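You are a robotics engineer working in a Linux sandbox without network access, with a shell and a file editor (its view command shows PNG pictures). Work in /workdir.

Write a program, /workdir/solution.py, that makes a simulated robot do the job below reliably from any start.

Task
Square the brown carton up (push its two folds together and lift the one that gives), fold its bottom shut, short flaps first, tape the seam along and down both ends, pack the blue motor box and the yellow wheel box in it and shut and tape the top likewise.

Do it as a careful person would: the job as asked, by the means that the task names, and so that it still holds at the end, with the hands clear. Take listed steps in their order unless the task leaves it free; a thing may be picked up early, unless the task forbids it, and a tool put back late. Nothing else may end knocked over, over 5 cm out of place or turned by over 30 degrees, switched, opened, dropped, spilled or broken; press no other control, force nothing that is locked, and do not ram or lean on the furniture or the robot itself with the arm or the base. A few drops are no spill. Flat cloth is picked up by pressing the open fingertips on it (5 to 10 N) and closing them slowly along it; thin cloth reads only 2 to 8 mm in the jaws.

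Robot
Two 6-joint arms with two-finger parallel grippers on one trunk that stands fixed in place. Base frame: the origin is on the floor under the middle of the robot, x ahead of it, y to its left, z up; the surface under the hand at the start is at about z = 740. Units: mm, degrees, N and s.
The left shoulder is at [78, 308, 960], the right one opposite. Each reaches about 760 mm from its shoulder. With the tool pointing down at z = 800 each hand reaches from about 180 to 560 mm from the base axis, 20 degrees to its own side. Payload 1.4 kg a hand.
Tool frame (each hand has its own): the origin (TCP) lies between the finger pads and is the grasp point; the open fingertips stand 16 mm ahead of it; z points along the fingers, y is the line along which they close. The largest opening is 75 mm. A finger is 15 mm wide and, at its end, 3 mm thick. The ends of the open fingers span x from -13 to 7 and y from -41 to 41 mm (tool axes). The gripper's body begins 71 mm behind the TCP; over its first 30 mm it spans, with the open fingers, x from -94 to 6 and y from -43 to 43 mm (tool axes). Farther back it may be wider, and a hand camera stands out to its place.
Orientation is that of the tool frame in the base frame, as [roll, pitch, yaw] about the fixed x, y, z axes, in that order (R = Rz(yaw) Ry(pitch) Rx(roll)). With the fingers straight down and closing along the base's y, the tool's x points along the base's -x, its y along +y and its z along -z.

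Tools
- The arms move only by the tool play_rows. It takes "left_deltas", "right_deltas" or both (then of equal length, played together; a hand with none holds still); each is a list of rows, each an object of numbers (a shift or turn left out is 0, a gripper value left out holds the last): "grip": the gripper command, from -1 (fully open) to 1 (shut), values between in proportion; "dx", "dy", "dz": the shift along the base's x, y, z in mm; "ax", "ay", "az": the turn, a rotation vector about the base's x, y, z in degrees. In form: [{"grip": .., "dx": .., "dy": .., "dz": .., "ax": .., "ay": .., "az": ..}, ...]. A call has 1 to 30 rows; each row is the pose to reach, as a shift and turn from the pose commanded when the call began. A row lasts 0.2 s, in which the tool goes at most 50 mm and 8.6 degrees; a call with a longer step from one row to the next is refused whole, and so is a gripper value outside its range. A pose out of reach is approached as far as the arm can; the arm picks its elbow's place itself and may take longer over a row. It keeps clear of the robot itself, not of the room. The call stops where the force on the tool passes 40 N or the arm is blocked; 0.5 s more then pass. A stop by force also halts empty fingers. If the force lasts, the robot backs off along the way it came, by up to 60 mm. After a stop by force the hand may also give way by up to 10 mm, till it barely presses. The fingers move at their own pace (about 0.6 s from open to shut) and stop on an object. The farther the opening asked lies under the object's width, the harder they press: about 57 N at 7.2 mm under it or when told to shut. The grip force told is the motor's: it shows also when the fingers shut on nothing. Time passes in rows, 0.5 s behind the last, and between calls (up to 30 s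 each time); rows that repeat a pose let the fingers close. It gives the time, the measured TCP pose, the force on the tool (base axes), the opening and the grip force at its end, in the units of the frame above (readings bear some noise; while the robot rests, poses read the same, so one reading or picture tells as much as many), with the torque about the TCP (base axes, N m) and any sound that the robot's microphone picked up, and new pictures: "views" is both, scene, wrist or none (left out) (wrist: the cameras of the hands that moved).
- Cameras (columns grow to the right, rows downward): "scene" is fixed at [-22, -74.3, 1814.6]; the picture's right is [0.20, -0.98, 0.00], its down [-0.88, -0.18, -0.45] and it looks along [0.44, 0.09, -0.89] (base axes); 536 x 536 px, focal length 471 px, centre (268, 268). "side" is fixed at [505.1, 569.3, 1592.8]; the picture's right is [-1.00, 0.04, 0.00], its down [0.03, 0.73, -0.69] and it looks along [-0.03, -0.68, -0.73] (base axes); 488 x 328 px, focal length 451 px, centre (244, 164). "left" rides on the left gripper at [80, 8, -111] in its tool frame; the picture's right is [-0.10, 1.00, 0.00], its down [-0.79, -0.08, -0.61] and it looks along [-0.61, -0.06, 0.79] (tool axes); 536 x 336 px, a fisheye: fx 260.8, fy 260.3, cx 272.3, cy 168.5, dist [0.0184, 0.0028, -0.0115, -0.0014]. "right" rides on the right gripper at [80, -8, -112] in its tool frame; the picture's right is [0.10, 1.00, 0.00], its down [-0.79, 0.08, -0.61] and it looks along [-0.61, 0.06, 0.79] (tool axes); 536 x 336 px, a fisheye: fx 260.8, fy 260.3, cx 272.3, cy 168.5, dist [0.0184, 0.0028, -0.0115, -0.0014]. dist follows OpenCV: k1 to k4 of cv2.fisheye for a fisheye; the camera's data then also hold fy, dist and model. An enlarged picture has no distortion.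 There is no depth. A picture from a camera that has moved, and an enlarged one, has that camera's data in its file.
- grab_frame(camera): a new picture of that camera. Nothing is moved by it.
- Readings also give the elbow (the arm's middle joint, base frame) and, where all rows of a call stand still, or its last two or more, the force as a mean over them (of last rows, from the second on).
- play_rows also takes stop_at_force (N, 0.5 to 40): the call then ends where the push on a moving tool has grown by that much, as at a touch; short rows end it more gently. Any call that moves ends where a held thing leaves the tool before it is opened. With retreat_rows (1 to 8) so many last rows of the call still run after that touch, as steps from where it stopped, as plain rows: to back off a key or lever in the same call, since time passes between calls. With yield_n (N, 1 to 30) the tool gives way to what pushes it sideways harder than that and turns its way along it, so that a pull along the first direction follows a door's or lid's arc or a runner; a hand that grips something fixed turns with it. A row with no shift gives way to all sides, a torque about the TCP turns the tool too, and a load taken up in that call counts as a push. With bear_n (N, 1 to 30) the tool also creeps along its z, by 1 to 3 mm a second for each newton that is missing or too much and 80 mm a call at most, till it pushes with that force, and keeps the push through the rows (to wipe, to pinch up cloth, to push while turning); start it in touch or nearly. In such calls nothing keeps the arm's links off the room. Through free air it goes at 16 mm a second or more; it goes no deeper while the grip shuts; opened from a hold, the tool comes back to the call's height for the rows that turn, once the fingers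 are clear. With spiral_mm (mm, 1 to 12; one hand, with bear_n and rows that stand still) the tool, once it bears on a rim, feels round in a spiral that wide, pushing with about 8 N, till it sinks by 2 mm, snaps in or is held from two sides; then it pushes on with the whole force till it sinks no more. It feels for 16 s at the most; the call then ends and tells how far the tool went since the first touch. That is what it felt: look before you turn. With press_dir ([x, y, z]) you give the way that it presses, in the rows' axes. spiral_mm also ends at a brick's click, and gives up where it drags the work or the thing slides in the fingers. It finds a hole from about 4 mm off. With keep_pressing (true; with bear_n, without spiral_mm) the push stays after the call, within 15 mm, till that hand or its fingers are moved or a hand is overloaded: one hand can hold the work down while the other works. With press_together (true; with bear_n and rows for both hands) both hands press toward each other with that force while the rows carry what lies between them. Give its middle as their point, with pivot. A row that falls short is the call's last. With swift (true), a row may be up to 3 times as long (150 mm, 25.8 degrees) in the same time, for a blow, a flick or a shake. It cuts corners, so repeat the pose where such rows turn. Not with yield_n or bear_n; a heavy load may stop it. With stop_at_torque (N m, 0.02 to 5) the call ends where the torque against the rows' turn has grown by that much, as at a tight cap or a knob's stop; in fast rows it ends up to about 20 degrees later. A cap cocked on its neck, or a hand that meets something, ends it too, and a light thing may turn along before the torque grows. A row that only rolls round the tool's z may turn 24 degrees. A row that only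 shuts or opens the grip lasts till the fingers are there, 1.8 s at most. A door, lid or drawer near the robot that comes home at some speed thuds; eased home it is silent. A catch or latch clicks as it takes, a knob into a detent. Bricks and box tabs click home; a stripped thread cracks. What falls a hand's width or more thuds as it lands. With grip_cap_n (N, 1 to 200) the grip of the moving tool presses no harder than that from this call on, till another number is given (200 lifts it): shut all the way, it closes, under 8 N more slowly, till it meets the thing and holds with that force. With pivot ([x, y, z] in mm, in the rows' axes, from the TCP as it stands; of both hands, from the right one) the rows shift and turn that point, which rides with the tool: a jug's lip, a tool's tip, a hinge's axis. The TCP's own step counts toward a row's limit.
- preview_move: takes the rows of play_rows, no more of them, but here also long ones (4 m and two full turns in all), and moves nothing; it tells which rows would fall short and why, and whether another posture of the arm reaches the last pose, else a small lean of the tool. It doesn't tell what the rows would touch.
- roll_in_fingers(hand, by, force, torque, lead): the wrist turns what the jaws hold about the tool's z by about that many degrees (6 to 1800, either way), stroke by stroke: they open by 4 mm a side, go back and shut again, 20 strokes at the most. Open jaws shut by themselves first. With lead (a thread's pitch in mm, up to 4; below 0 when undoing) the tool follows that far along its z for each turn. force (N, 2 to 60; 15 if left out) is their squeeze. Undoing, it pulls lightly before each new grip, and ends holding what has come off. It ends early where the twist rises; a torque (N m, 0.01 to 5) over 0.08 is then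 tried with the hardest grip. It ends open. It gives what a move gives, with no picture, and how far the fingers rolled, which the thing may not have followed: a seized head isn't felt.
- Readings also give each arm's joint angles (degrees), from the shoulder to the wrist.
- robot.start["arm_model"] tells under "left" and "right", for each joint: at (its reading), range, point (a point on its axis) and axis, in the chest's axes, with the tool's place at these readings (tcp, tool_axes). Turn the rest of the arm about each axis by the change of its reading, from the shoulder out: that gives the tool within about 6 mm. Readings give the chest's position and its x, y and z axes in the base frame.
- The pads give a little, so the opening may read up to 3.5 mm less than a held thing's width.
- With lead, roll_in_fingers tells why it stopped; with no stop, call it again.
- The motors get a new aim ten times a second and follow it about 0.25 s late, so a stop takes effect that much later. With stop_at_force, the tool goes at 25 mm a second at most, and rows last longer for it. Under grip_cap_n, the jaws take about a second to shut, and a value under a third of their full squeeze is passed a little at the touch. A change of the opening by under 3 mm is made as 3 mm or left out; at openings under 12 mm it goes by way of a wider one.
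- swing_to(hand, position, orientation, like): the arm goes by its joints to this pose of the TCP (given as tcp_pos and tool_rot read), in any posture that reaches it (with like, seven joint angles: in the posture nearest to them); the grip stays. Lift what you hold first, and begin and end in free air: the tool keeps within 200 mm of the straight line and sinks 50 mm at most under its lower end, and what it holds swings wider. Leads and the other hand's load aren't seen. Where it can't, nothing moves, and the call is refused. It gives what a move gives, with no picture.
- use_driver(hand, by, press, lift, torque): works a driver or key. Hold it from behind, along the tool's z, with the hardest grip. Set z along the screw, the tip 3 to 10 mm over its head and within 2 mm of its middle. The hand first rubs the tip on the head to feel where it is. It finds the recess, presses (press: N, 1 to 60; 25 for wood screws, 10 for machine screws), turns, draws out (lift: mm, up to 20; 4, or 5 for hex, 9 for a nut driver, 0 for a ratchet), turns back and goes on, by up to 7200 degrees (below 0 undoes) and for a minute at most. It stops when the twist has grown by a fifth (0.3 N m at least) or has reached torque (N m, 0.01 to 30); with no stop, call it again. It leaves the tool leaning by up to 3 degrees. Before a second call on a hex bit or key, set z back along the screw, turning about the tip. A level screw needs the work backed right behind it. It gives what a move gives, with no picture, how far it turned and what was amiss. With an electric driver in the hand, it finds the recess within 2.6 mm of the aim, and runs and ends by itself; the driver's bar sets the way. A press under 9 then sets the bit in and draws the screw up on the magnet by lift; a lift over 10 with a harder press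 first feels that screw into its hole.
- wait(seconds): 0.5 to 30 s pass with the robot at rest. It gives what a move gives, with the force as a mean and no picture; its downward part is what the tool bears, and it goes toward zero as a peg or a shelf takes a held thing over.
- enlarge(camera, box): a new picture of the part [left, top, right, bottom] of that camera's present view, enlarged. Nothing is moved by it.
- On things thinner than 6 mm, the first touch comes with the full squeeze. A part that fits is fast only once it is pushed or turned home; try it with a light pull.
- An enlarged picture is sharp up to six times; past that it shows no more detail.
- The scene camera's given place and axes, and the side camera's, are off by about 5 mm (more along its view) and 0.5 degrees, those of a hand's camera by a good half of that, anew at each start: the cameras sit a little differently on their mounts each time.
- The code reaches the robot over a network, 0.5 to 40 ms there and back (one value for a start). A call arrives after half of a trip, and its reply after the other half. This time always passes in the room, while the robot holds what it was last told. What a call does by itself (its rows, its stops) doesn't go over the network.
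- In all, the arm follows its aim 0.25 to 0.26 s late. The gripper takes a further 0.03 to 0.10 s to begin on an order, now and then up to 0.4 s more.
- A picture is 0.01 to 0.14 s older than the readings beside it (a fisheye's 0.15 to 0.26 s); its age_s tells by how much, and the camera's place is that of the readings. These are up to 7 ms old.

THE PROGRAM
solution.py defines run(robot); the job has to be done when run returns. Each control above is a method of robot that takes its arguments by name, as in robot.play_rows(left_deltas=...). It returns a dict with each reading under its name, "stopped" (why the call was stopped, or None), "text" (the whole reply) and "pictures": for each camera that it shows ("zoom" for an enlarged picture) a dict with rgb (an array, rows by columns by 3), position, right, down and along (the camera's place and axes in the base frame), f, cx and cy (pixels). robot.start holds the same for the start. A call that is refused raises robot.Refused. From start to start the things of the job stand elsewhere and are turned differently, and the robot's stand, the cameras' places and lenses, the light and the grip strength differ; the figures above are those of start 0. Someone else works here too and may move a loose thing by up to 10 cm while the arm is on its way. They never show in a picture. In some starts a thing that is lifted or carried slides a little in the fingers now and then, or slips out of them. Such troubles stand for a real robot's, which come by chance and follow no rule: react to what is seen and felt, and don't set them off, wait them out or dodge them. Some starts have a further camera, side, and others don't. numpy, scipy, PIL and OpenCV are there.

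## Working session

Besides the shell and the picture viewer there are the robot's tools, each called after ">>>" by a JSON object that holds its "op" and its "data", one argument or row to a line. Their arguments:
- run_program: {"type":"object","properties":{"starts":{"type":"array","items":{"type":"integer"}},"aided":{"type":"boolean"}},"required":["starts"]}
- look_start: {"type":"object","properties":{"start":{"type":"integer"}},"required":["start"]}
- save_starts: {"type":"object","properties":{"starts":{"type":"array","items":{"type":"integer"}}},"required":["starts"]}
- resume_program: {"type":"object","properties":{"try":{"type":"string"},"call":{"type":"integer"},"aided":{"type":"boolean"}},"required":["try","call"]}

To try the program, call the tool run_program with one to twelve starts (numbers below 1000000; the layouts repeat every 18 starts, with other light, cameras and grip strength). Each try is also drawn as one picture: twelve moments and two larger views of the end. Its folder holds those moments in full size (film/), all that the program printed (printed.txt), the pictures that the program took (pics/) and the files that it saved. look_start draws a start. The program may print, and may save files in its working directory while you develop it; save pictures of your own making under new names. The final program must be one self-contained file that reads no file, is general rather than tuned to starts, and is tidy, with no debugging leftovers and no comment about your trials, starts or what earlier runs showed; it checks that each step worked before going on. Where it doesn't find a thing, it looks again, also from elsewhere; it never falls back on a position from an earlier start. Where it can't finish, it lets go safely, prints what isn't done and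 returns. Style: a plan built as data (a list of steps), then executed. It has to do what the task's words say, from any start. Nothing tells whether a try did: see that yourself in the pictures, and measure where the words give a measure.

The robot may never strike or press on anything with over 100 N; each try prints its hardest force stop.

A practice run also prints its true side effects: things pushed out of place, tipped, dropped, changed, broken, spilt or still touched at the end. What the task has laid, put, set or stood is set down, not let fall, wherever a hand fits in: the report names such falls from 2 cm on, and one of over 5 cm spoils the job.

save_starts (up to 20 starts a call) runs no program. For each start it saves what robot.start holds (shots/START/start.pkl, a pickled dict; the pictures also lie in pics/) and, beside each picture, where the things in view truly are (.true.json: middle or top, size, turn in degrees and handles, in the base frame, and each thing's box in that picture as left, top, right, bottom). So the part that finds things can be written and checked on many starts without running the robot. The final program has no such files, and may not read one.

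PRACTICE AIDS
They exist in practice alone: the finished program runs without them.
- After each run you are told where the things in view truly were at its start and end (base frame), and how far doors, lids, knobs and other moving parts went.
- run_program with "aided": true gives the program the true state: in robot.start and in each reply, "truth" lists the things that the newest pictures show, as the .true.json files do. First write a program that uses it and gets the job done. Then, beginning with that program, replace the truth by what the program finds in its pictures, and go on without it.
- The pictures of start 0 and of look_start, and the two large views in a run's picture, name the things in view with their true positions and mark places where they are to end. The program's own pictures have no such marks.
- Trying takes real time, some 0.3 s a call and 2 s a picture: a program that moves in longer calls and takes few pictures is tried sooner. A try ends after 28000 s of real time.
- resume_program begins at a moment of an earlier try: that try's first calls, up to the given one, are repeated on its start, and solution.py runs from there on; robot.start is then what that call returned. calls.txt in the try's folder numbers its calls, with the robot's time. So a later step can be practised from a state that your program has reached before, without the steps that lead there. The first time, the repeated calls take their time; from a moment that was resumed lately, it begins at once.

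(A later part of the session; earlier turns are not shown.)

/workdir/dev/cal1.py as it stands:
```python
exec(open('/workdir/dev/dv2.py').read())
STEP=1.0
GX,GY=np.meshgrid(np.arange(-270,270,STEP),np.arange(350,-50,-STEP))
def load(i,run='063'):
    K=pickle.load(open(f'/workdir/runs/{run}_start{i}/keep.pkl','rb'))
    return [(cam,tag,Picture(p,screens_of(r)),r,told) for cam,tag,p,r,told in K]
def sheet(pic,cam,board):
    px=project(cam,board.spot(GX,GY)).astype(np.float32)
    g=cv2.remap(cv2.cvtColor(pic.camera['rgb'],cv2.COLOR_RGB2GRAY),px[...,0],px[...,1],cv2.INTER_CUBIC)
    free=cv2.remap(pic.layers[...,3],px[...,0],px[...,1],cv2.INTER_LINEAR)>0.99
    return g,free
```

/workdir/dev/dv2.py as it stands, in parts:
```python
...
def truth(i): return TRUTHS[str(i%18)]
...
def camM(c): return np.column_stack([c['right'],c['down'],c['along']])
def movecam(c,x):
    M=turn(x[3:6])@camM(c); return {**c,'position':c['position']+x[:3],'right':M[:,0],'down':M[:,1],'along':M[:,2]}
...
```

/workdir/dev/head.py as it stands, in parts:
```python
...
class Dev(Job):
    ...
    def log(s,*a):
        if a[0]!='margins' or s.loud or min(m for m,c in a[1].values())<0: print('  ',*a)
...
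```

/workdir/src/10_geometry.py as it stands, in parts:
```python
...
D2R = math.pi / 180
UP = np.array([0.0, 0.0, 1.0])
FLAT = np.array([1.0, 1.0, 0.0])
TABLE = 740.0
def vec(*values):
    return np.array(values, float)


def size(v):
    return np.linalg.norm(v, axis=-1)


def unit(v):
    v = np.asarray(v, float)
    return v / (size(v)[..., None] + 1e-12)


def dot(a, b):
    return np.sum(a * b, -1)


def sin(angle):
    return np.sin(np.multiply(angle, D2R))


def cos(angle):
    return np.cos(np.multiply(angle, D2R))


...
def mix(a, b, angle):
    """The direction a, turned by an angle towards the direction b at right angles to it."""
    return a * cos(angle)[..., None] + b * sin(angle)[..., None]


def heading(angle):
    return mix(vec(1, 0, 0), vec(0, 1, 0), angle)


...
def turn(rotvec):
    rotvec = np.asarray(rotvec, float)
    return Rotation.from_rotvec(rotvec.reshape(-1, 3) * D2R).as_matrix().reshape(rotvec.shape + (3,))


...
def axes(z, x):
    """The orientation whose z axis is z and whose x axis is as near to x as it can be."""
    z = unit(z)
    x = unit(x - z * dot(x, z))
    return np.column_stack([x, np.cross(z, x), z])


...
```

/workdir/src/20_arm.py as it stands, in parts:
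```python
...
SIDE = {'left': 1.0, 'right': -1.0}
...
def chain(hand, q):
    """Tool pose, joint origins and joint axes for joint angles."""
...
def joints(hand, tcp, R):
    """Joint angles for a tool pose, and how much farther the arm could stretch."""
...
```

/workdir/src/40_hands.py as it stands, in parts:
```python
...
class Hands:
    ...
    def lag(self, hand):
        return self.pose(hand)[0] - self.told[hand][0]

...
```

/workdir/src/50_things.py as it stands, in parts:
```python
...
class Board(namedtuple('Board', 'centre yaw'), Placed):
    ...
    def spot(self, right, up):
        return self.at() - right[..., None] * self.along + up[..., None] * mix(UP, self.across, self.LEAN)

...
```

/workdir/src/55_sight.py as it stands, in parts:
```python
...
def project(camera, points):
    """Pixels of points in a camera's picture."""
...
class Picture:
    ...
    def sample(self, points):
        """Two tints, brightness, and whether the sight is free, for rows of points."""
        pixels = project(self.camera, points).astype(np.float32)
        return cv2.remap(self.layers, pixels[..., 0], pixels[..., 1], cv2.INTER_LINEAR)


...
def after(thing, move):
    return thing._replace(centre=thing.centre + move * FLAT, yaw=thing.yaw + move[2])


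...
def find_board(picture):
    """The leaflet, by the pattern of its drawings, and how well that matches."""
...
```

View /workdir/v/a.png

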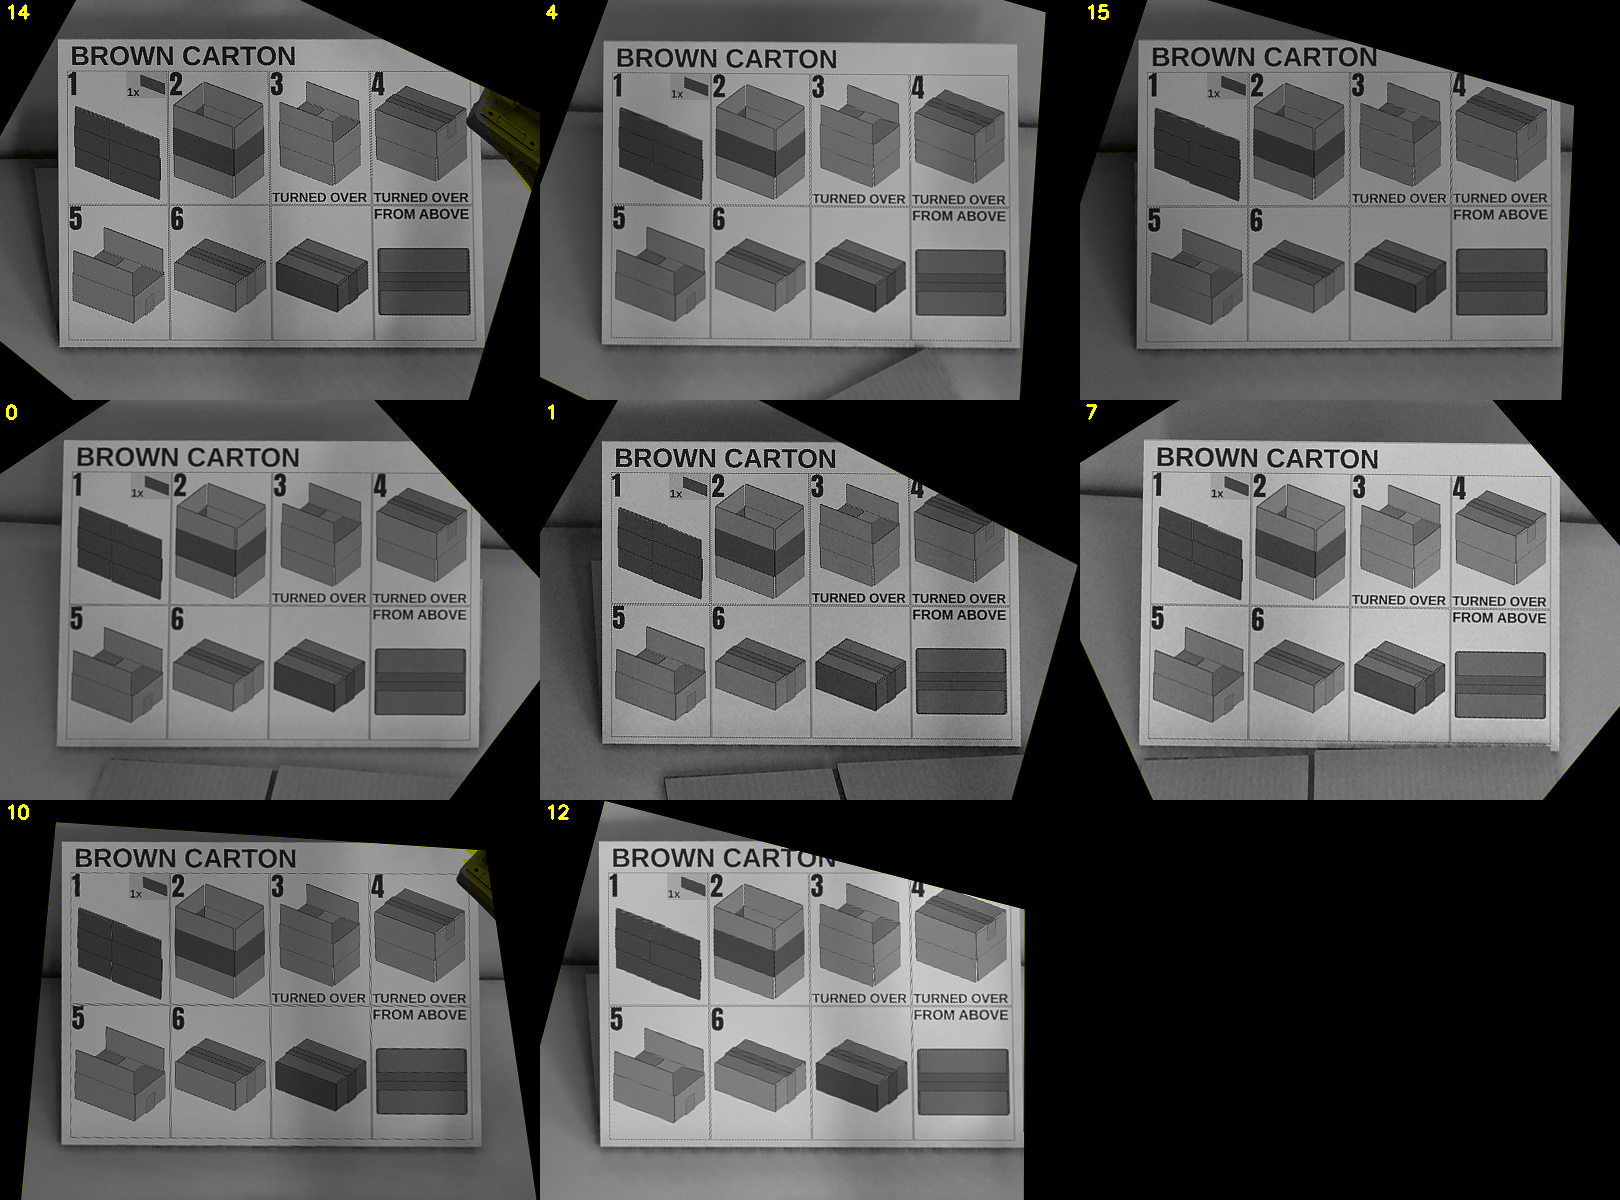

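```bash
cd /workdir; cat >> dev/cal1.py <<'E'
def relief(g,free,s=1.5):
    f=free.astype(np.float32); L=np.log(g.astype(np.float32)+8)*f
    b=lambda k:cv2.GaussianBlur(L,(0,0),k)/(cv2.GaussianBlur(f,(0,0),k)+1e-6)
    return (np.clip(128+250*(b(s)-b(10))*f,0,255)).astype(np.uint8)
SIFT=cv2.SIFT_create(contrastThreshold=0.03)
def rough(ref,img,free):
    ka,da=SIFT.detectAndCompute(ref,None); kb,db=SIFT.detectAndCompute(img,free.astype(np.uint8))
    if db is None or len(kb)<8: return None,0
    A=np.float32([k.pt for k in ka]); B=np.float32([k.pt for k in kb])
    mask=(size(A[:,None]-B)<110).astype(np.uint8)
    m=[p[0] for p in cv2.BFMatcher().knnMatch(da,db,2,mask) if len(p)==2 and p[0].distance<0.8*p[1].distance]
    if len(m)<10: return None,len(m)
    H,inl=cv2.findHomography(A[[p.queryIdx for p in m]],B[[p.trainIdx for p in m]],cv2.RANSAC,3)
    return H,int(inl.sum()) if inl is not None else 0
def fine(ref,spots,img,free,H):
    sz=ref.shape[::-1]; w=cv2.warpPerspective(img,H,sz,flags=cv2.WARP_INVERSE_MAP|cv2.INTER_CUBIC)
    fr=cv2.erode(cv2.warpPerspective(free.astype(np.uint8),H,sz,flags=cv2.WARP_INVERSE_MAP|cv2.INTER_NEAREST),np.ones((33,33),np.uint8))
    out=[]
    for k,(x,y) in enumerate(spots):
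        if not fr[y,x]: continue
        c=cv2.matchTemplate(w[y-19:y+20,x-19:x+20],ref[y-13:y+14,x-13:x+14],cv2.TM_CCOEFF_NORMED)
        j,i=np.unravel_index(c.argmax(),c.shape)
        if c[j,i]<0.7 or not(0<i<12 and 0<j<12): continue
        n=c[j-1:j+2,i-1:i+2]; gy,gx=(n[2,1]-n[0,1])/2,(n[1,2]-n[1,0])/2
        hxx,hyy,hxy=n[1,2]+n[1,0]-2*n[1,1],n[2,1]+n[0,1]-2*n[1,1],(n[2,2]+n[0,0]-n[0,2]-n[2,0])/4
        d=-np.linalg.solve([[hxx,hxy],[hxy,hyy]],[gx,gy])
        if np.abs(d).max()<1: out.append((k,x+i-6+d[0],y+j-6+d[1]))
    if len(out)<6: return None
    out=np.array(out); return out[:,0].astype(int),cv2.perspectiveTransform(out[None,:,1:],H)[0]
def onboard(board,p): return board.spot(GX[0,0]+p[:,0]*STEP,GY[0,0]-p[:,1]*STEP)
E
cat > /tmp/a.py <<'E'
exec(open('dev/cal1.py').read())
K=load(4); board,q=find_board(K[3][2]); g,f=sheet(K[4][2],K[4][2].camera,board)
# page outline
def line(p0,p1):
    p0,p1=vec(*p0),vec(*p1); n=unit(vec(p1[1]-p0[1],p0[0]-p1[0])); P=[]
    for u in np.linspace(0.05,0.95,60):
        c=p0+(p1-p0)*u; s=np.arange(-4,4.01,0.25); xy=(c+s[:,None]*n).astype(np.float32)
        v=cv2.remap(cv2.GaussianBlur(g.astype(np.float32),(0,0),0.7),xy[None,:,0],xy[None,:,1],cv2.INTER_LINEAR)[0]; d=np.abs(v[4:]-v[:-4]); P.append(c+n*s[2:-2][d.argmax()])
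    vx,vy,x,y=cv2.fitLine(np.float32(P),cv2.DIST_HUBER,0,.01,.01).ravel(); print(np.median(np.abs((np.array(P)-[x,y])@[vy,-vx]))); return np.cross([x,y,1],[x+vx,y+vy,1])
C=[(64,41),(477,44),(479,348),(62,344)]; L=[line(C[k],C[(k+1)%4]) for k in range(4)]
C=np.array([np.cross(L[k-1],L[k]) for k in range(4)]); C=C[:,:2]/C[:,2:]; print(C)
H=cv2.getPerspectiveTransform(np.float32([(60,50),(480,50),(480,350),(60,350)]),np.float32(C))
master=cv2.warpPerspective(g,H,g.shape[::-1],flags=cv2.WARP_INVERSE_MAP|cv2.INTER_CUBIC)
page=(np.abs(GX)<208)&(GY>2)&(GY<298); ref=relief(master,page)
spots=cv2.goodFeaturesToTrack(ref,120,0.02,18,mask=cv2.erode(page.astype(np.uint8),np.ones((29,29),np.uint8)),blockSize=15)[:,0].astype(int); print(len(spots))
OUT={}
for i in (14,4,15,0,1,7,10,12):
    K=load(i); board,q=find_board(K[3][2]); obs=[]; t=time.time()
    for cam,tag,pic,r,told in K:
        g,f=sheet(pic,pic.camera,board); img=relief(g,f); H,n=rough(ref,img,f); m=fine(ref,spots,img,f,H) if H is not None and n>=8 else None
        if m:
            H,_=cv2.findHomography(np.float32(spots[m[0]]),m[1],cv2.LMEDS); m=fine(ref,spots,img,f,H) if H is not None else None
        print(f'{cam[0]}{n}/{len(m[0]) if m else 0}',end=' ')
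        if m: obs.append(dict(cam=cam,tag=tag,c={k:v for k,v in pic.camera.items() if k!='rgb'},xy=np.c_[spots[m[0],0]-270,350-spots[m[0],1]].astype(float),px=project(pic.camera,onboard(board,m[1])),r=r,told=told))
    print(round(time.time()-t)); OUT[i]=(board,obs)
pickle.dump(({i:(tuple(b),o) for i,(b,o) in OUT.items()},master),open('dev/calobs.pkl','wb'))
E
python3 /tmp/a.py
```

```text
0.24441984279160844
0.2934572484214621
0.21160052110778846
0.1836501537571924
[[ 62.9  40.3]
 [476.7  43.2]
 [479.5 347.6]
 [ 61.3 344. ]]
77
s298/76 l20/10 r209/53 s287/76 s325/76 l166/68 l62/35 l157/53 l118/49 l94/42 l69/24 l181/50 l140/45 l175/47 l156/48 l196/66 l194/72 l147/48 l120/45 r152/36 r128/27 r115/17 r208/44 r94/21 r240/54 r65/17 r158/38 r244/60 r78/24 r110/26 r224/57 r79/24 r155/39 3
s298/77 l112/51 r208/69 s294/77 s409/77 l17/0 l90/59 l32/9 l69/27 l164/61 l113/72 l116/42 l169/44 l173/53 l230/68 l129/50 l142/48 l228/68 l171/44 r220/68 r164/39 r76/25 r185/53 r216/58 r197/39 r177/59 r261/62 r236/70 r222/58 r212/51 r234/59 r212/57 r253/63 3
s285/73 l17/42 r94/33 s284/73 s350/73 l81/53 l92/76 l115/52 l11/22 l42/52 l48/59 l57/65 l84/65 l59/49 l6/0 l16/10 l151/53 l4/0 l81/66 r209/52 r211/75 r160/51 r177/68 r118/52 r45/20 r186/52 r124/42 r166/67 r84/31 r130/23 r201/52 r83/29 r124/42 3
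s275/76 l128/46 r38/24 s270/76 s364/76 l209/56 l243/76 l156/43 l244/63 l136/41 l128/55 l115/62 l181/55 l196/63 l12/0 l181/54 l216/49 l11/0 l187/59 r113/61 r91/69 r88/57 r74/65 r51/36 r16/19 r74/40 r62/50 r68/65 r18/14 r125/56 r132/66 r26/14 r71/50 3
s312/73 l23/34 r123/50 s304/73 s298/74 l88/57 l111/48 l116/76 l79/58 l36/39 l14/12 l67/73 l101/62 l112/55 l82/65 l89/56 l88/74 l82/65 l104/61 r137/35 r167/54 r244/60 r216/42 r286/58 r200/66 r182/51 r237/66 r184/55 r250/61 r200/50 r172/42 r251/61 r236/67 4
s297/77 l7/0 r88/46 s299/77 s344/77 l117/43 l54/34 l104/71 l73/68 l90/58 l128/71 l137/60 l104/76 l77/31 l45/31 l120/69 l154/61 l49/31 l110/76 r99/73 r105/27 r222/73 r205/56 r89/56 r132/44 r181/61 r168/58 r139/42 r122/46 r190/65 r120/42 r126/46 r164/59 3
s282/77 l29/19 r108/45 s278/77 s340/77 l112/68 l144/55 l212/74 l166/59 l149/53 l162/70 l82/47 l127/45 l129/48 l78/30 l44/11 l147/55 l76/30 l116/45 r65/30 r161/52 r106/43 r80/32 r159/64 r89/27 r102/37 r46/16 r82/38 r29/12 r142/52 r63/24 r30/12 r44/16 3
s273/72 l25/12 r108/47 s271/72 s354/72 l116/70 l139/54 l178/72 l164/57 l138/48 l174/70 l80/54 l97/46 l103/46 l83/36 l54/18 l123/40 l90/35 l108/46 r83/35 r136/51 r65/24 r147/51 r63/23 r53/23 r146/62 r88/33 r79/24 r100/35 r28/12 r85/38 r86/35 r87/34 3
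```

```bash
cd /workdir; cat > dev/cal2.py <<'E'
exec(open('/workdir/dev/dv2.py').read())
OUT,master=pickle.load(open('/workdir/dev/calobs.pkl','rb'))
def tboard(i):
    T=truth(i).get('leaflet'); B=(*T['centre'][:2],T['yaw']) if T else (779,0,-90)
    return vec(B[0],B[1],0)-96*heading(B[2]+90),B[2]+180
def pts(xy,c,yaw,G):
    h,lean,z0=G[:3]
    return c+UP*(TABLE+z0)-xy[:,:1]*heading(yaw)+xy[:,1:]*h*mix(UP,heading(yaw-90),lean)
def pnp(o,P):
    s=least_squares(lambda x:(project(movecam(o['c'],x),P)-o['px']).ravel(),np.zeros(6),loss='soft_l1',f_scale=0.3,x_scale=[5,5,5,1,1,1])
    return s.x,s.fun,s.jac
E
cat > /tmp/a.py <<'E'
exec(open('dev/cal2.py').read())
for h in (0.98,0.99,1,1.01,1.02):
    e=[np.mean(np.minimum(pnp(o,pts(o['xy'],*tboard(i),(h,28,0)))[1]**2,1)) for i in (14,4,0) for o in OUT[i][1] if len(o['xy'])>30 and o['cam']!='scene']
    print(h,'%.4f'%np.sqrt(np.mean(e)))
for i in OUT:
    for o in OUT[i][1]:
        if o['tag']=='zoom':
            x,r,J=pnp(o,pts(o['xy'],*tboard(i),(1,28,0))); print(i,x,np.round(turn(-UP*tboard(i)[1])@x[3:],2).tolist(),'%.2f'%r.std())
E
python3 /tmp/a.py
```

```text
0.98 0.3425
0.99 0.2415
1 0.1597
1.01 0.1735
1.02 0.2652
14 [-25.8  26.6 -38.5  -1.6  -1.6  -0.4] [-2.27, 0.07, -0.43] 0.24
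4 [-41.8  -0.2 -18.3  -0.   -2.2  -0.5] [-2.22, 0.12, -0.51] 0.08
15 [-29.4  28.2 -37.5  -1.7  -0.6  -0.5] [-1.6, 0.8, -0.5] 0.17
0 [-26.3  33.3 -38.4  -2.   -1.9  -0.6] [-2.75, 0.27, -0.59] 0.12
1 [-23.9  35.6 -19.1  -1.4  -1.5  -0.4] [-2.03, -0.04, -0.44] 0.27
7 [ -1.4  25.9 -21.2  -0.2  -2.2  -2.3] [-2.16, 0.19, -2.32] 0.15
10 [-27.6  26.5 -35.8  -1.8  -1.9   0.4] [-2.66, -0.05, 0.38] 0.16
12 [-24.   26.3 -30.8  -1.3  -1.6  -0. ] [-2.04, -0.15, -0.03] 0.18
```

```bash
cd /workdir; cat > /tmp/a.py <<'E'
exec(open('dev/cal2.py').read())
for lean in (30,25.8):
  print(lean)
  for i in OUT:
    for o in OUT[i][1]:
        if o['tag']=='zoom':
            x,r,J=pnp(o,pts(o['xy'],*tboard(i),(1.004,lean,0))); R=turn(-UP*tboard(i)[1]); print(i,R@x[:3],np.round(R@x[3:],2).tolist(),'%.2f'%r.std())
E
python3 /tmp/a.py
```

```text
30
14 [ -2.9  -1.1 -14.1] [0.02, -0.11, -0.31] 0.23
4 [-0.6 -1.2  2.9] [0.12, 0.04, -0.46] 0.05
15 [ -3.4  -2.8 -13.7] [0.75, 0.69, -0.41] 0.15
0 [11.4 -0.3 -9.1] [-0.35, 0.45, -0.71] 0.10
1 [5.3 0.1 4.3] [0.3, -0.18, -0.36] 0.26
7 [ 26.3 -42.9  -1.7] [0.19, 0.25, -2.33] 0.15
10 [-4.8 -2.7 -4.6] [-0.21, -0.22, 0.51] 0.13
12 [-2.  -3.9 -4.7] [0.3, -0.32, 0.08] 0.15
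25.8
14 [ -2.9  72.  -54.3] [-4.18, -0.12, -0.31] 0.23
4 [ -0.6  76.8 -33.4] [-4.08, 0.03, -0.47] 0.05
15 [ -3.4  76.4 -54. ] [-3.45, 0.67, -0.44] 0.15
0 [ 11.4  76.1 -57.1] [-4.55, 0.42, -0.73] 0.10
1 [  5.3  77.5 -35. ] [-3.9, -0.19, -0.36] 0.26
7 [ 26.3  36.8 -35.9] [-4.01, 0.16, -2.34] 0.15
10 [ -4.8  69.9 -54.9] [-4.41, -0.21, 0.51] 0.13
12 [ -2.   69.4 -47.6] [-3.9, -0.32, 0.09] 0.15
```

```bash
cd /workdir; cat >> dev/cal2.py <<'E'
G0=(1.004,30,4)
def tool(o,h=None):
    h=h or o['cam']; r=o['r']; return np.array(r[h+'_tcp_pos']),Rotation.from_euler('xyz',r[h+'_tool_rot'],degrees=True).as_matrix()
def gtorque(h,q):
    L=chain(h,q); o=L.origins; M=[(2,(o[1]+o[2])/2,1.2),(2,o[2],0.3),(3,(o[2]+o[3])/2,0.6),(3,o[3],0.4),(4,o[4],0.45),(5,o[5],0.4),(6,L.tcp+L.R@vec(-40,0,-100),0.65)]
    return np.array([sum(m*9.81e-3*dot(np.cross(L.axes[j],p-o[j]),-UP) for k,p,m in M if k>j) for j in range(6)])
def prep(i):
    obs=[o for o in OUT[i][1] if o['cam']!='scene' and len(o['xy'])>=15]; last={}
    for o in obs:
        h=o['cam']; o['q']=joints(h,*tool(o))[0]; o['tau']=gtorque(h,o['q']); o['lag']=joints(h,*o['told'][h])[0]-o['q']
        o['dir']=np.sign(o['q']-last.get(h,o['q'])); last[h]=o['q']
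    return obs
def predict(o,dq,mount):
    h=o['cam']; a,b=chain(h,o['q']),chain(h,o['q']+dq); c=o['c']; D=b.R@a.R.T
    M=D@camM(c)@turn(mount[3:]); p=b.tcp+D@(c['position']-a.tcp)+b.R@mount[:3]
    return {**c,'position':p,'right':M[:,0],'down':M[:,1],'along':M[:,2]}
def fitarm(obs,c,yaw,feat,nf,prior=None,G=G0,free_board=False):
    def res(x):
        r=[(project(predict(o,x[:6]+feat(o,x[15:]),x[6:12]),pts(o['xy'],c+x[12:15]*FLAT,yaw+x[14],G))-o['px']).ravel() for o in obs]
        return np.concatenate(r+[x[:6]/5,x[6:9]/3,x[9:12]/0.4,x[12:15]/(vec(50,50,5) if free_board else vec(.2,.2,.05)),x[15:]/(prior if prior is not None else 3)])
    s=least_squares(res,np.zeros(15+nf)); return s.x,s.fun[:-15-nf].std()
E
cat > /tmp/a.py <<'E'
exec(open('dev/cal2.py').read())
np.set_printoptions(precision=2)
for i in (14,4,15,0,1,10,12):
  for h in SIDE:
    obs=[o for o in prep(i) if o['cam']==h]; B=tboard(i)
    x0,e0=fitarm(obs,*B,lambda o,k:0,0)
    x1,e1=fitarm(obs,*B,lambda o,k:k*o['tau'],6)
    x2,e2=fitarm(obs,*B,lambda o,k:k[:6]*o['tau']+k[6:]*np.sign(o['tau']),12)
    x3,e3=fitarm(obs,*B,lambda o,k:k[:6]*o['tau']+k[6:]*o['dir'],12)
    print(i,h[0],len(obs),vec(e0,e1,e2,e3),'off',x1[:6],'flex',x1[15:],'mnt',np.round(x1[6:12],1))
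E
time python3 /tmp/a.py
```

```text
14 l 14 [0.69 0.53 0.49 0.39] off [-0.05  2.47 -1.74  2.37  1.99 -5.05] flex [-0.   -0.04  0.06  0.12 -1.29  7.07] mnt [ 3.1  2.6  1.  -0.5 -0.1 -0.2]
14 r 15 [1.14 1.07 1.04 1.02] off [ 0.49  1.67  1.31  2.23 -0.07 -2.65] flex [ 0.   -0.13 -0.34  0.38 -1.76  1.6 ] mnt [ 6.4  1.1 -5.1  0.1  0.2 -0.1]
4 l 13 [1.   0.71 0.67 0.63] off [ 0.42 -1.13 -0.58 -2.56 -0.83 -0.62] flex [ 0.    0.12  0.11  0.21  0.7  -4.88] mnt [-2.4 -3.  -3.   0.4  0.1  0.3]
4 r 15 [1.02 0.81 0.68 0.78] off [-0.48 -0.66 -0.24 -0.96 -0.77  5.13] flex [ 0.    0.05  0.17 -0.34 -0.91  9.91] mnt [ 2.8 -2.  -3.  -0.2  0.3  0.4]
15 l 12 [1.   0.99 0.88 0.91] off [-0.28  1.48 -0.96  2.18  0.91 -2.99] flex [0.   0.01 0.01 0.22 0.45 0.46] mnt [ 2.7  5.4 -1.3 -0.  -0.4 -0.6]
15 r 15 [1.05 0.87 0.85 0.86] off [ 0.89 -1.62 -0.37 -1.88  1.87 -0.55] flex [-0.    0.12  0.15  0.34  1.28  7.76] mnt [-0.   0.7 -3.8  0.3  0.2  0. ]
0 l 13 [0.78 0.6  0.55 0.58] off [-0.19  0.67 -0.72 -0.04 -0.09 -0.06] flex [-0.    0.02  0.08  0.15 -0.18 14.39] mnt [ 1.1  4.6 -1.3 -0.2 -0.1 -0.2]
0 r 13 [0.61 0.54 0.53 0.5 ] off [ 0.07 -0.6  -0.34  0.53  0.11  0.8 ] flex [ 0.    0.03 -0.    0.36 -0.05  3.15] mnt [-2.9 -1.7  2.7 -0.2 -0.1  0. ]
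1 l 14 [0.71 0.59 0.57 0.55] off [-0.58 -0.02 -0.21  0.04 -0.62  1.44] flex [-0.    0.04  0.07  0.74  0.87  5.75] mnt [-0.1  3.8 -5.3  0.1  0.1 -0.1]
1 r 15 [0.84 0.78 0.68 0.68] off [ 0.09 -0.02 -0.5   0.19  0.63  0.95] flex [ 0.    0.02 -0.01  0.13 -0.66 -8.71] mnt [ 2.5  1.   2.3 -0.3  0.2 -0. ]
10 l 14 [0.79 0.68 0.67 0.65] off [ 0.28  0.03  0.03 -0.37  1.09 -1.76] flex [ 0.    0.04 -0.05  0.56  0.7   9.98] mnt [-0.2  1.8  1.3 -0.3 -0.4 -0.5]
10 r 13 [0.9  0.84 0.8  0.73] off [ 0.21  0.91 -0.5   3.13  1.2   3.56] flex [ 0.   -0.12 -0.2   0.2   0.98  9.26] mnt [-0.6 -1.4  2.5  0.1 -0.1  0.1]
12 l 14 [0.95 0.85 0.83 0.79] off [-1.93  0.76  0.28  2.77 -2.8   1.13] flex [ 0.    0.03 -0.02  0.42  0.2  14.02] mnt [ 5.   1.1  4.9 -0.9  0.  -0. ]
12 r 14 [0.47 0.41 0.41 0.38] off [ 0.11 -0.57  2.11 -1.28  0.91  1.69] flex [-0.    0.02 -0.18  0.4  -0.9   6.43] mnt [-6.5  2.3  2.   0.   0.3  0.2]
real	0m35.953s
user	1m6.930s
sys	0m0.036s
```

```bash
cd /workdir; cat > /tmp/a.py <<'E'
exec(open('dev/cal2.py').read())
np.set_printoptions(precision=2)
F={'off':(lambda o,k:0,0),'flex':(lambda o,k:k*o['tau'],6),'sgn':(lambda o,k:k*np.sign(o['tau']),6),'dir':(lambda o,k:k*o['dir'],6),'lag':(lambda o,k:k*o['lag'],6),'q':(lambda o,k:k*o['q']/100,6),
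 'sc':(lambda o,k:k[:6]*sin(o['q'])+k[6:]*cos(o['q']),12),'s2':(lambda o,k:k[:6]*sin(2*o['q'])+k[6:]*cos(2*o['q']),12),'f+s':(lambda o,k:k[:6]*o['tau']+k[6:]*np.sign(o['tau']),12),'f+d':(lambda o,k:k[:6]*o['tau']+k[6:]*o['dir'],12)}
print(list(F)); E=[]
for i in (14,4,15,0,1,7):
  for h in SIDE:
    obs=[o for o in prep(i) if o['cam']==h]; B=tboard(i)
    R={n:fitarm(obs,*B,*f,free_board=True) for n,f in F.items()}
    fr=np.concatenate([pnp(o,pts(o['xy'],*B,G0))[1] for o in obs]).std()
    E.append([r[1] for r in R.values()])
    print(i,h[0],'%.2f'%fr,vec(*E[-1]),'B',R['flex'][0][12:15],'sgn',R['f+s'][0][21:],'dir',R['f+d'][0][21:])
print(np.mean(E,0))
E
time python3 /tmp/a.py
```

```text
['off', 'flex', 'sgn', 'dir', 'lag', 'q', 'sc', 's2', 'f+s', 'f+d']
14 l 0.14 [0.55 0.49 0.51 0.33 0.38 0.49 0.44 0.41 0.43 0.31] B [-4.5   2.14  0.5 ] sgn [ 0.    0.23 -0.1   0.6   0.25  0.14] dir [-0.09 -0.06 -0.04 -0.02  0.01 -0.14]
14 r 0.10 [0.55 0.45 0.54 0.5  0.52 0.48 0.46 0.43 0.44 0.4 ] B [-13.42  -3.33   0.45] sgn [ 0.   -0.07  1.2   0.21  0.06 -0.08] dir [-0.09  0.06  0.03  0.01 -0.02  0.04]
4 l 0.12 [0.63 0.48 0.59 0.54 0.52 0.56 0.39 0.46 0.45 0.38] B [10.78 -2.47 -0.52] sgn [-0.   -0.07 -0.39 -0.86  0.09 -0.23] dir [-0.13 -0.04  0.02  0.04 -0.23  0.17]
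4 r 0.10 [0.96 0.77 0.9  0.89 0.9  0.7  0.67 0.62 0.63 0.73] B [-1.7   5.52 -0.5 ] sgn [-0.   -0.17  0.09 -0.37  0.36  0.2 ] dir [-0.03  0.05  0.05 -0.03  0.03 -0.18]
15 l 0.27 [0.82 0.73 0.74 0.77 0.73 0.7  0.49 0.48 0.53 0.67] B [-13.6    3.1    1.39] sgn [ 0.   -0.21  0.31  0.53  0.27  0.71] dir [-0.01 -0.05  0.05  0.19 -0.07  0.07]
15 r 0.14 [0.67 0.53 0.63 0.53 0.59 0.56 0.48 0.46 0.51 0.5 ] B [11.95 -4.28 -0.16] sgn [-0.   -0.05 -0.34 -0.13  0.08  0.05] dir [-0.03 -0.08 -0.03 -0.04 -0.   -0.12]
0 l 0.09 [0.68 0.49 0.6  0.62 0.53 0.49 0.43 0.4  0.43 0.47] B [-7.83 -1.62  1.14] sgn [ 0.   -0.11  0.06  0.05  0.13  0.37] dir [-0.03 -0.03 -0.01 -0.03 -0.09 -0.07]
0 r 0.28 [0.59 0.52 0.56 0.5  0.5  0.52 0.48 0.46 0.51 0.47] B [-0.02 -2.04  0.3 ] sgn [ 0.   -0.13 -0.1   0.03  0.09  0.04] dir [-0.09 -0.04  0.05  0.01 -0.06 -0.14]
1 l 0.23 [0.66 0.54 0.6  0.61 0.65 0.55 0.49 0.49 0.52 0.49] B [-5.57 -4.16  0.83] sgn [-0.   -0.13  0.09  0.05  0.1   0.14] dir [-0.06 -0.02 -0.08 -0.07 -0.02 -0.08]
1 r 0.10 [0.82 0.76 0.81 0.69 0.59 0.72 0.64 0.63 0.63 0.65] B [ 1.62 -3.03  0.37] sgn [ 0.    0.17 -0.24 -0.03  0.3  -0.14] dir [-0.14 -0.02  0.04  0.   -0.14  0.08]
7 l 0.22 [0.51 0.36 0.49 0.41 0.44 0.41 0.39 0.35 0.36 0.35] B [-43.58  -1.13   2.51] sgn [-0.   -0.05 -0.22  0.54 -0.07 -0.04] dir [-0.02  0.03 -0.01  0.01  0.01 -0.1 ]
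7 r 0.14 [0.8  0.59 0.75 0.6  0.52 0.57 0.47 0.53 0.57 0.52] B [-42.04 -22.29   0.89] sgn [ 0.   -0.22  0.06  0.51  0.14  0.06] dir [-0.07 -0.06 -0.09 -0.03 -0.05 -0.24]
[0.69 0.56 0.64 0.58 0.57 0.56 0.49 0.48 0.5  0.5 ]
real	1m42.751s
user	3m8.983s
sys	0m0.148s
```

```bash
cd /workdir; cat > /tmp/a.py <<'E'
exec(open('dev/cal2.py').read())
np.set_printoptions(precision=2)
def predict2(o,dq,mount,geo):
    h=o['cam']; a,b=chain(h,o['q']),chain(h,o['q']+dq); c=predict(o,dq,mount)
    # geo: per joint (6) translation(3)+rotation(3) in a link frame
    sh=np.zeros(3); rot=np.zeros(3)
    for j in range(5):
        z=b.axes[j]; x=b.origins[j+1]-b.origins[j]; R=axes(z,x if size(np.cross(x,z))>5 else b.axes[j+1])
        w=R@geo[j,3:]; sh+=R@geo[j,:3]+np.cross(w*D2R,c['position']-b.origins[j]); rot+=w
    return movecam(c,np.r_[sh,rot])
def fit2(obs,c,yaw,tp,rp,flex,dr,lens=1e-4):
    S=np.r_[[5]*6,[3]*3,[.4]*3,50,50,5,np.tile([tp]*3+[rp]*3,5),flex*vec(1e-3,.1,.1,.5,1,1),[dr]*6,lens*vec(1,1,1,1)]
    def cam(o,x):
        cc=predict2(o,x[:6]+x[45:51]*o['tau']+x[51:57]*o['dir'],x[6:12],x[15:45].reshape(5,6))
        return {**cc,'f':cc['f']+x[57],'fy':cc['fy']+x[57]+x[58]*.3,'cx':cc['cx']+x[59],'cy':cc['cy']+x[60]}
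    def res(u):
        x=u*S; return np.concatenate([(project(cam(o,x),pts(o['xy'],c+x[12:15]*FLAT,yaw+x[14],G0))-o['px']).ravel() for o in obs]+[u*.5])
    s=least_squares(res,np.zeros(len(S)),max_nfev=4,method='trf'); return s.x*S,s.fun[:-len(S)].std()
for i in (14,4,0):
  for h in SIDE:
    obs=[o for o in prep(i) if o['cam']==h]; B=tboard(i); z=1e-4
    R=[fit2(obs,*B,*a) for a in ((z,z,1,.15),(z,z,1,.15,2),(2,z,1,.15),(z,.3,1,.15),(2,.3,1,.15),(2,.3,1,.15,2))]
    print(i,h[0],vec(*[r[1] for r in R]),'lens',R[-1][0][57:],'flex',R[-1][0][45:51],'dir',R[-1][0][51:57])
E
time python3 /tmp/a.py
```

```text
14 l [0.31 0.29 0.24 0.25 0.22 0.21] lens [-1.59 -1.71  0.23 -1.51] flex [-0.    0.01 -0.08  0.38 -0.28 -0.18] dir [-0.11 -0.06 -0.01  0.03  0.04 -0.13]
14 r [0.4  0.39 0.34 0.33 0.28 0.25] lens [-1.76 -0.16 -0.71 -2.75] flex [-0.   -0.03 -0.06  0.38 -1.39 -0.46] dir [-0.13 -0.01  0.04  0.04 -0.    0.03]
4 l [0.39 0.38 0.35 0.33 0.3  0.28] lens [-0.75 -3.11 -1.55 -2.  ] flex [0.   0.05 0.21 0.73 0.27 0.41] dir [-0.12  0.03  0.02 -0.03 -0.21  0.23]
4 r [0.73 0.64 0.49 0.53 0.4  0.38] lens [-0.2  -1.38 -0.29 -2.79] flex [ 0.    0.03  0.12  0.37 -0.39  0.38] dir [-0.03 -0.04 -0.05  0.01  0.07 -0.04]
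0 l [0.47 0.44 0.37 0.41 0.3  0.29] lens [-0.84 -0.29 -1.83 -2.33] flex [0.   0.03 0.07 0.66 1.09 0.61] dir [ 0.03 -0.02 -0.   -0.01  0.04  0.05]
0 r [0.48 0.45 0.43 0.35 0.33 0.33] lens [-0.61 -1.17 -0.81 -2.11] flex [ 0.    0.05  0.02  0.48 -0.27  2.26] dir [ 0.04  0.04  0.04  0.08 -0.03 -0.14]
real	1m47.723s
user	1m59.170s
sys	0m0.132s
```

```bash
cd /workdir; cat > /tmp/a.py <<'E'
exec(open('dev/cal2.py').read())
np.set_printoptions(precision=2)
for i in OUT:
  for h in SIDE:
    obs=[o for o in prep(i) if o['cam']==h and o['tag']=='cal'][1:]
    e=np.array([tool(o)[0]-o['told'][h][0] for o in obs]); lag=np.array([o['lag'] for o in obs]); tau=np.array([o['tau'] for o in obs]); d=np.array([o['dir'] for o in obs])
    C=np.array([np.linalg.lstsq(np.c_[tau[:,j],d[:,j]],lag[:,j],rcond=1e-3)[0] for j in range(6)])
    print(i,h[0],'e',e.mean(0),e.std(0),'tau',C[:5,0],'dir',C[:,1],'res',(lag-tau*C[:,0]-d*C[:,1]).std(0))
print(np.abs(tau).mean(0))
E
time python3 /tmp/a.py
```

```text
14 l e [ 0.05  0.05 -0.07] [0.8  0.58 0.83] tau [ 0.   -0.   -0.   -0.15  0.42] dir [0.06 0.16 0.18 0.21 0.25 0.17] res [0.13 0.18 0.4  0.44 0.09 0.23]
14 r e [-0.13 -0.14  0.08] [0.49 0.46 0.57] tau [ 0.    0.01  0.01 -0.24 -0.15] dir [0.05 0.05 0.07 0.06 0.16 0.07] res [0.16 0.18 0.2  0.18 0.12 0.2 ]
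4 l e [0.   0.5  0.15] [0.69 0.84 0.58] tau [ 0.    0.    0.02 -0.18 -0.09] dir [-0.1   0.02 -0.03 -0.    0.13  0.14] res [0.15 0.11 0.15 0.23 0.15 0.18]
4 r e [-0.32 -0.23 -0.27] [0.59 0.64 0.56] tau [ 0.    0.01 -0.03 -0.03  0.09] dir [0.03 0.03 0.26 0.18 0.19 0.02] res [0.11 0.24 0.27 0.41 0.16 0.27]
15 l e [-0.27  0.12 -0.03] [0.5  0.72 0.75] tau [ 0.    0.01 -0.04 -0.06 -0.13] dir [0.03 0.11 0.18 0.31 0.09 0.14] res [0.08 0.18 0.28 0.35 0.11 0.25]
15 r e [-0.43  0.11  0.03] [0.46 0.67 0.65] tau [ 0.    0.    0.01 -0.32 -0.24] dir [ 0.04  0.08  0.08 -0.1   0.09  0.2 ] res [0.11 0.2  0.21 0.25 0.2  0.35]
0 l e [ 0.21  0.09 -0.58] [0.61 0.71 0.94] tau [ 0.    0.01 -0.04  0.06 -0.2 ] dir [0.01 0.12 0.21 0.29 0.15 0.22] res [0.13 0.21 0.33 0.27 0.12 0.23]
0 r e [-0.04 -0.07 -0.3 ] [0.77 0.48 0.69] tau [ 0.    0.    0.01 -0.31  0.41] dir [ 0.15  0.04  0.01  0.03  0.3  -0.03] res [0.13 0.19 0.2  0.39 0.18 0.34]
1 l e [-0.35 -0.2  -0.47] [0.76 0.87 0.94] tau [ 0.    0.01 -0.04  0.05 -0.3 ] dir [0.09 0.05 0.14 0.28 0.21 0.22] res [0.12 0.22 0.38 0.54 0.22 0.3 ]
1 r e [-0.32  0.37  0.06] [0.71 0.65 0.93] tau [ 0.    0.02 -0.01 -0.12 -0.13] dir [0.01 0.23 0.16 0.03 0.16 0.26] res [0.07 0.15 0.3  0.38 0.1  0.32]
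7 l e [-0.35  0.36 -0.53] [0.74 0.76 0.82] tau [ 0.    0.02 -0.03 -0.08 -0.31] dir [ 0.01 -0.04  0.13  0.14  0.01  0.06] res [0.16 0.31 0.31 0.28 0.13 0.37]
7 r e [-0.04  0.25 -0.2 ] [0.91 0.76 0.84] tau [ 0.   -0.    0.   -0.04 -0.23] dir [0.02 0.14 0.03 0.27 0.21 0.37] res [0.14 0.19 0.19 0.46 0.15 0.31]
10 l e [ 0.2  -0.23  0.13] [0.78 0.66 0.7 ] tau [ 0.   -0.01  0.01 -0.04  0.09] dir [-0.03  0.12  0.05  0.03  0.14  0.13] res [0.19 0.1  0.25 0.35 0.21 0.24]
10 r e [-0.19  0.05  0.07] [0.54 0.68 0.39] tau [ 0.   -0.    0.01 -0.15  0.05] dir [-0.09 -0.01 -0.01  0.19  0.03  0.15] res [0.15 0.14 0.14 0.15 0.13 0.2 ]
12 l e [-0.37 -0.58  0.05] [1.04 0.94 0.83] tau [ 0.    0.01 -0.02  0.03  0.03] dir [-0.02  0.22  0.4   0.26  0.19 -0.1 ] res [0.12 0.21 0.39 0.56 0.15 0.36]
12 r e [ 0.07 -0.33 -0.09] [0.69 0.63 0.86] tau [ 0.   -0.01  0.    0.11  0.18] dir [0.05 0.03 0.08 0.   0.13 0.21] res [0.18 0.27 0.22 0.21 0.16 0.23]
[0.   4.26 5.77 0.45 0.16 0.01]
real	0m0.695s
user	0m0.839s
sys	0m0.040s
```

```bash
cd /workdir
cat > src/56_calibration.py <<'E'
# -------------------------------------------------------------------------------------- calibration
# The joints read some degrees off, and the cameras sit a little askew. Both errors are measured by
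# following the leaflet's print from the scene camera's picture into pictures of the hands' cameras.

class Print:
    """A picture straightened onto the leaflet's plane, at one pixel a millimetre, as fine relief."""
    RIGHT, HEIGHT = np.meshgrid(np.arange(-270.0, 270), np.arange(350.0, -50, -1))
    PATCH, PLAY = 13, 6

    def __init__(self, picture, board, within=True):
        self.camera, self.board = picture.camera, board
        layers = picture.sample(board.spot(self.RIGHT, self.HEIGHT))
        self.free = ((layers[..., 3] > 0.99) & within).astype(np.uint8)
        light = np.log(layers[..., 2] + 8) - np.abs(layers[..., 1])
        fine, coarse = (cv2.GaussianBlur(light * self.free, (0, 0), blur)
                        / (cv2.GaussianBlur(np.float32(self.free), (0, 0), blur) + 1e-6) for blur in (1.2, 10))
        self.relief = np.clip(128 + 200 * (fine - coarse) * self.free, 0, 255).astype(np.uint8)
        marks, self.looks = cv2.SIFT_create(contrastThreshold=0.03).detectAndCompute(self.relief, self.free)
        self.marks = np.float32([mark.pt for mark in marks])

    def inner(self, free):
        return cv2.erode(free, np.ones((2 * self.PATCH + 7,) * 2, np.uint8), borderValue=0)

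    def pixels(self, spots):
        return project(self.camera, self.board.spot(self.RIGHT[0, 0] + spots[:, 0], self.HEIGHT[0, 0] - spots[:, 1]))

    def patches(self, other, warp):
        """Corners of this print, and where their patches lie in another one that a warp roughly fits to it."""
        relief, free = (cv2.warpPerspective(layer, warp, layer.shape[::-1], flags=cv2.WARP_INVERSE_MAP | cv2.INTER_LINEAR)
                        for layer in (other.relief, other.free))
        spots = cv2.goodFeaturesToTrack(self.relief, 120, 0.02, 18, mask=self.inner(free & self.free), blockSize=15)
        pairs = []
        for x, y in () if spots is None else spots[:, 0].astype(int):
            patch, area = (image[y - r:y + r + 1, x - r:x + r + 1] for image, r in (
                (self.relief, self.PATCH), (relief, self.PATCH + self.PLAY)))
            likeness = cv2.matchTemplate(area, patch, cv2.TM_CCOEFF_NORMED)
            _, best, _, peak = cv2.minMaxLoc(cv2.resize(likeness, None, fx=8, fy=8, interpolation=cv2.INTER_CUBIC))
            shift = (vec(*peak) + 0.5) / 8 - 0.5 - self.PLAY
            if best > 0.7 and np.abs(shift).max() < self.PLAY - 1:
                pairs.append([(x, y), (x, y) + shift])
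        if len(pairs) < 15:
            return None
        here, there = np.moveaxis(np.array(pairs), 1, 0)
        return here, cv2.perspectiveTransform(there[None], warp)[0]

    def follow(self, other):
        """Pixels of the same spots in this print's picture and in the other one's, if enough are found."""
        if min(len(self.marks), len(other.marks)) < 12:
            return None
        near = (size(self.marks[:, None] - other.marks) < 120).astype(np.uint8)
        alike = [pair[0] for pair in cv2.BFMatcher().knnMatch(self.looks, other.looks, 2, near)
                 if len(pair) == 2 and pair[0].distance < 0.8 * pair[1].distance]
        pairs = self.marks[[m.queryIdx for m in alike]], other.marks[[m.trainIdx for m in alike]]
        for _ in range(2):
            warp = cv2.findHomography(*pairs, cv2.RANSAC, 3)[0] if len(pairs[0]) > 11 else None
            pairs = None if warp is None else self.patches(other, warp)
            if pairs is None:
                return None
        return self.pixels(pairs[0]), other.pixels(pairs[1])


def carried(camera, shift, R, pivot):
    """A camera after a turn about a pivot and a shift."""
    return dict(camera, position=pivot + shift + (R @ (camera['position'] - pivot)[..., None])[..., 0],
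                **{axis: (R @ np.asarray(camera[axis])[..., None])[..., 0] for axis in ('right', 'down', 'along')})


def true_view(camera, read, true, seat):
    """A hand's camera as it truly looks, from the arm as read, the arm as it is and the error of the seat."""
    R = true.R @ turn(seat[3:]) @ np.swapaxes(read.R, -1, -2)
    shift = true.tcp - read.tcp + true.R @ seat[:3]
    return carried(camera, shift, R, read.tcp)


def rays(camera, pixels):
    x, y = ((pixels + 0.5 - (camera['cx'], camera['cy'])) / camera['f']).T
    return camera['along'] + x[:, None] * camera['right'] + y[:, None] * camera['down']


Sighting = namedtuple('Sighting', 'hand q camera there here')
Calibration = namedtuple('Calibration', 'board scene offsets seats misses')


def adjust(board, scene, sightings):
    """The errors of the joints and of the cameras' seats that best explain the sightings of the print."""
    groups = {hand: [s for s in sightings if s.hand == hand] for hand in SIDE}
    spreads = [vec(30, 30, 3), vec(5, 5, 8, 0.5, 0.5, 0.5)]
    for hand, group in groups.items():
        spreads += [vec(1, 1.5, 1.5, 2.5, 2.5, 3), vec(2.7, 2.7, 2.7, 0.3, 0.3, 0.3),
                    np.tile(vec(0.15, 0.12, 0.12, 0.25, 0.25, 0.25), len(group))]
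        owner = np.concatenate([[k] * len(s.here) for k, s in enumerate(group)])
        groups[hand] = (owner, np.array([s.q for s in group]), np.vstack([s.there for s in group]),
                        np.vstack([s.here for s in group]),
                        dict(group[0].camera, **{key: np.array([s.camera[key] for s in group]) for key in POSE}))
    cuts, spreads = np.cumsum([len(part) for part in spreads])[:-1], np.concatenate(spreads)

    def misses(guess):
        move, askew, *arms = np.split(guess * spreads, cuts)
        sheet, eye = after(board, move), carried(scene, askew[:3], turn(askew[3:]), scene['position'])
        foot, normal = sheet.spot(*np.zeros(2)), mix(UP, sheet.across, sheet.LEAN - 90)
        found = []
        for (hand, (owner, q, there, here, cameras)), offsets, seat, play in zip(groups.items(), *(arms[k::3] for k in range(3))):
            sights = rays(eye, there)
            points = eye['position'] + sights * (dot(foot - eye['position'], normal) / dot(sights, normal))[:, None]
            views = true_view(cameras, chain(hand, q), chain(hand, sagged(hand, q) + offsets + play.reshape(-1, 6)), seat)
            found.append(project(dict(views, **{key: views[key][owner] for key in POSE}), points) - here)
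        return np.vstack(found)

    def residuals(guess, lenient):
        miss = misses(guess)
        return np.append(miss / (0.4 * (1 + (size(miss)[:, None] / lenient) ** 2) ** 0.25), guess)

    guess = np.zeros(len(spreads))
    for lenient in (30, 0.6):
        guess = least_squares(residuals, guess, args=(lenient,), max_nfev=6).x
    move, askew, *arms = np.split(guess * spreads, cuts)
    return Calibration(after(board, move), askew, dict(zip(SIDE, arms[0::3])), dict(zip(SIDE, arms[1::3])),
                       (np.median(size(misses(guess))), np.sqrt(np.mean(guess[cuts[3]:] ** 2))))


E
python3 - <<'E'
exec(open('/workdir/dev/ed.py').read())
E
cat dev/ed.py
```

```text
def sub(p,*pairs):
    p='/workdir/'+p; s=open(p).read()
    for a,b in zip(pairs[::2],pairs[1::2]):
        assert s.count(a)==1,(p,a,s.count(a)); s=s.replace(a,b)
    open(p,'w').write(s)
def cut(p,a,b,new):
    p='/workdir/'+p; s=open(p).read(); assert s.count(a)==1,(a,s.count(a)); i=s.index(a); j=s.index(b,i+1) if b else len(s); open(p,'w').write(s[:i]+new+s[j:])
```

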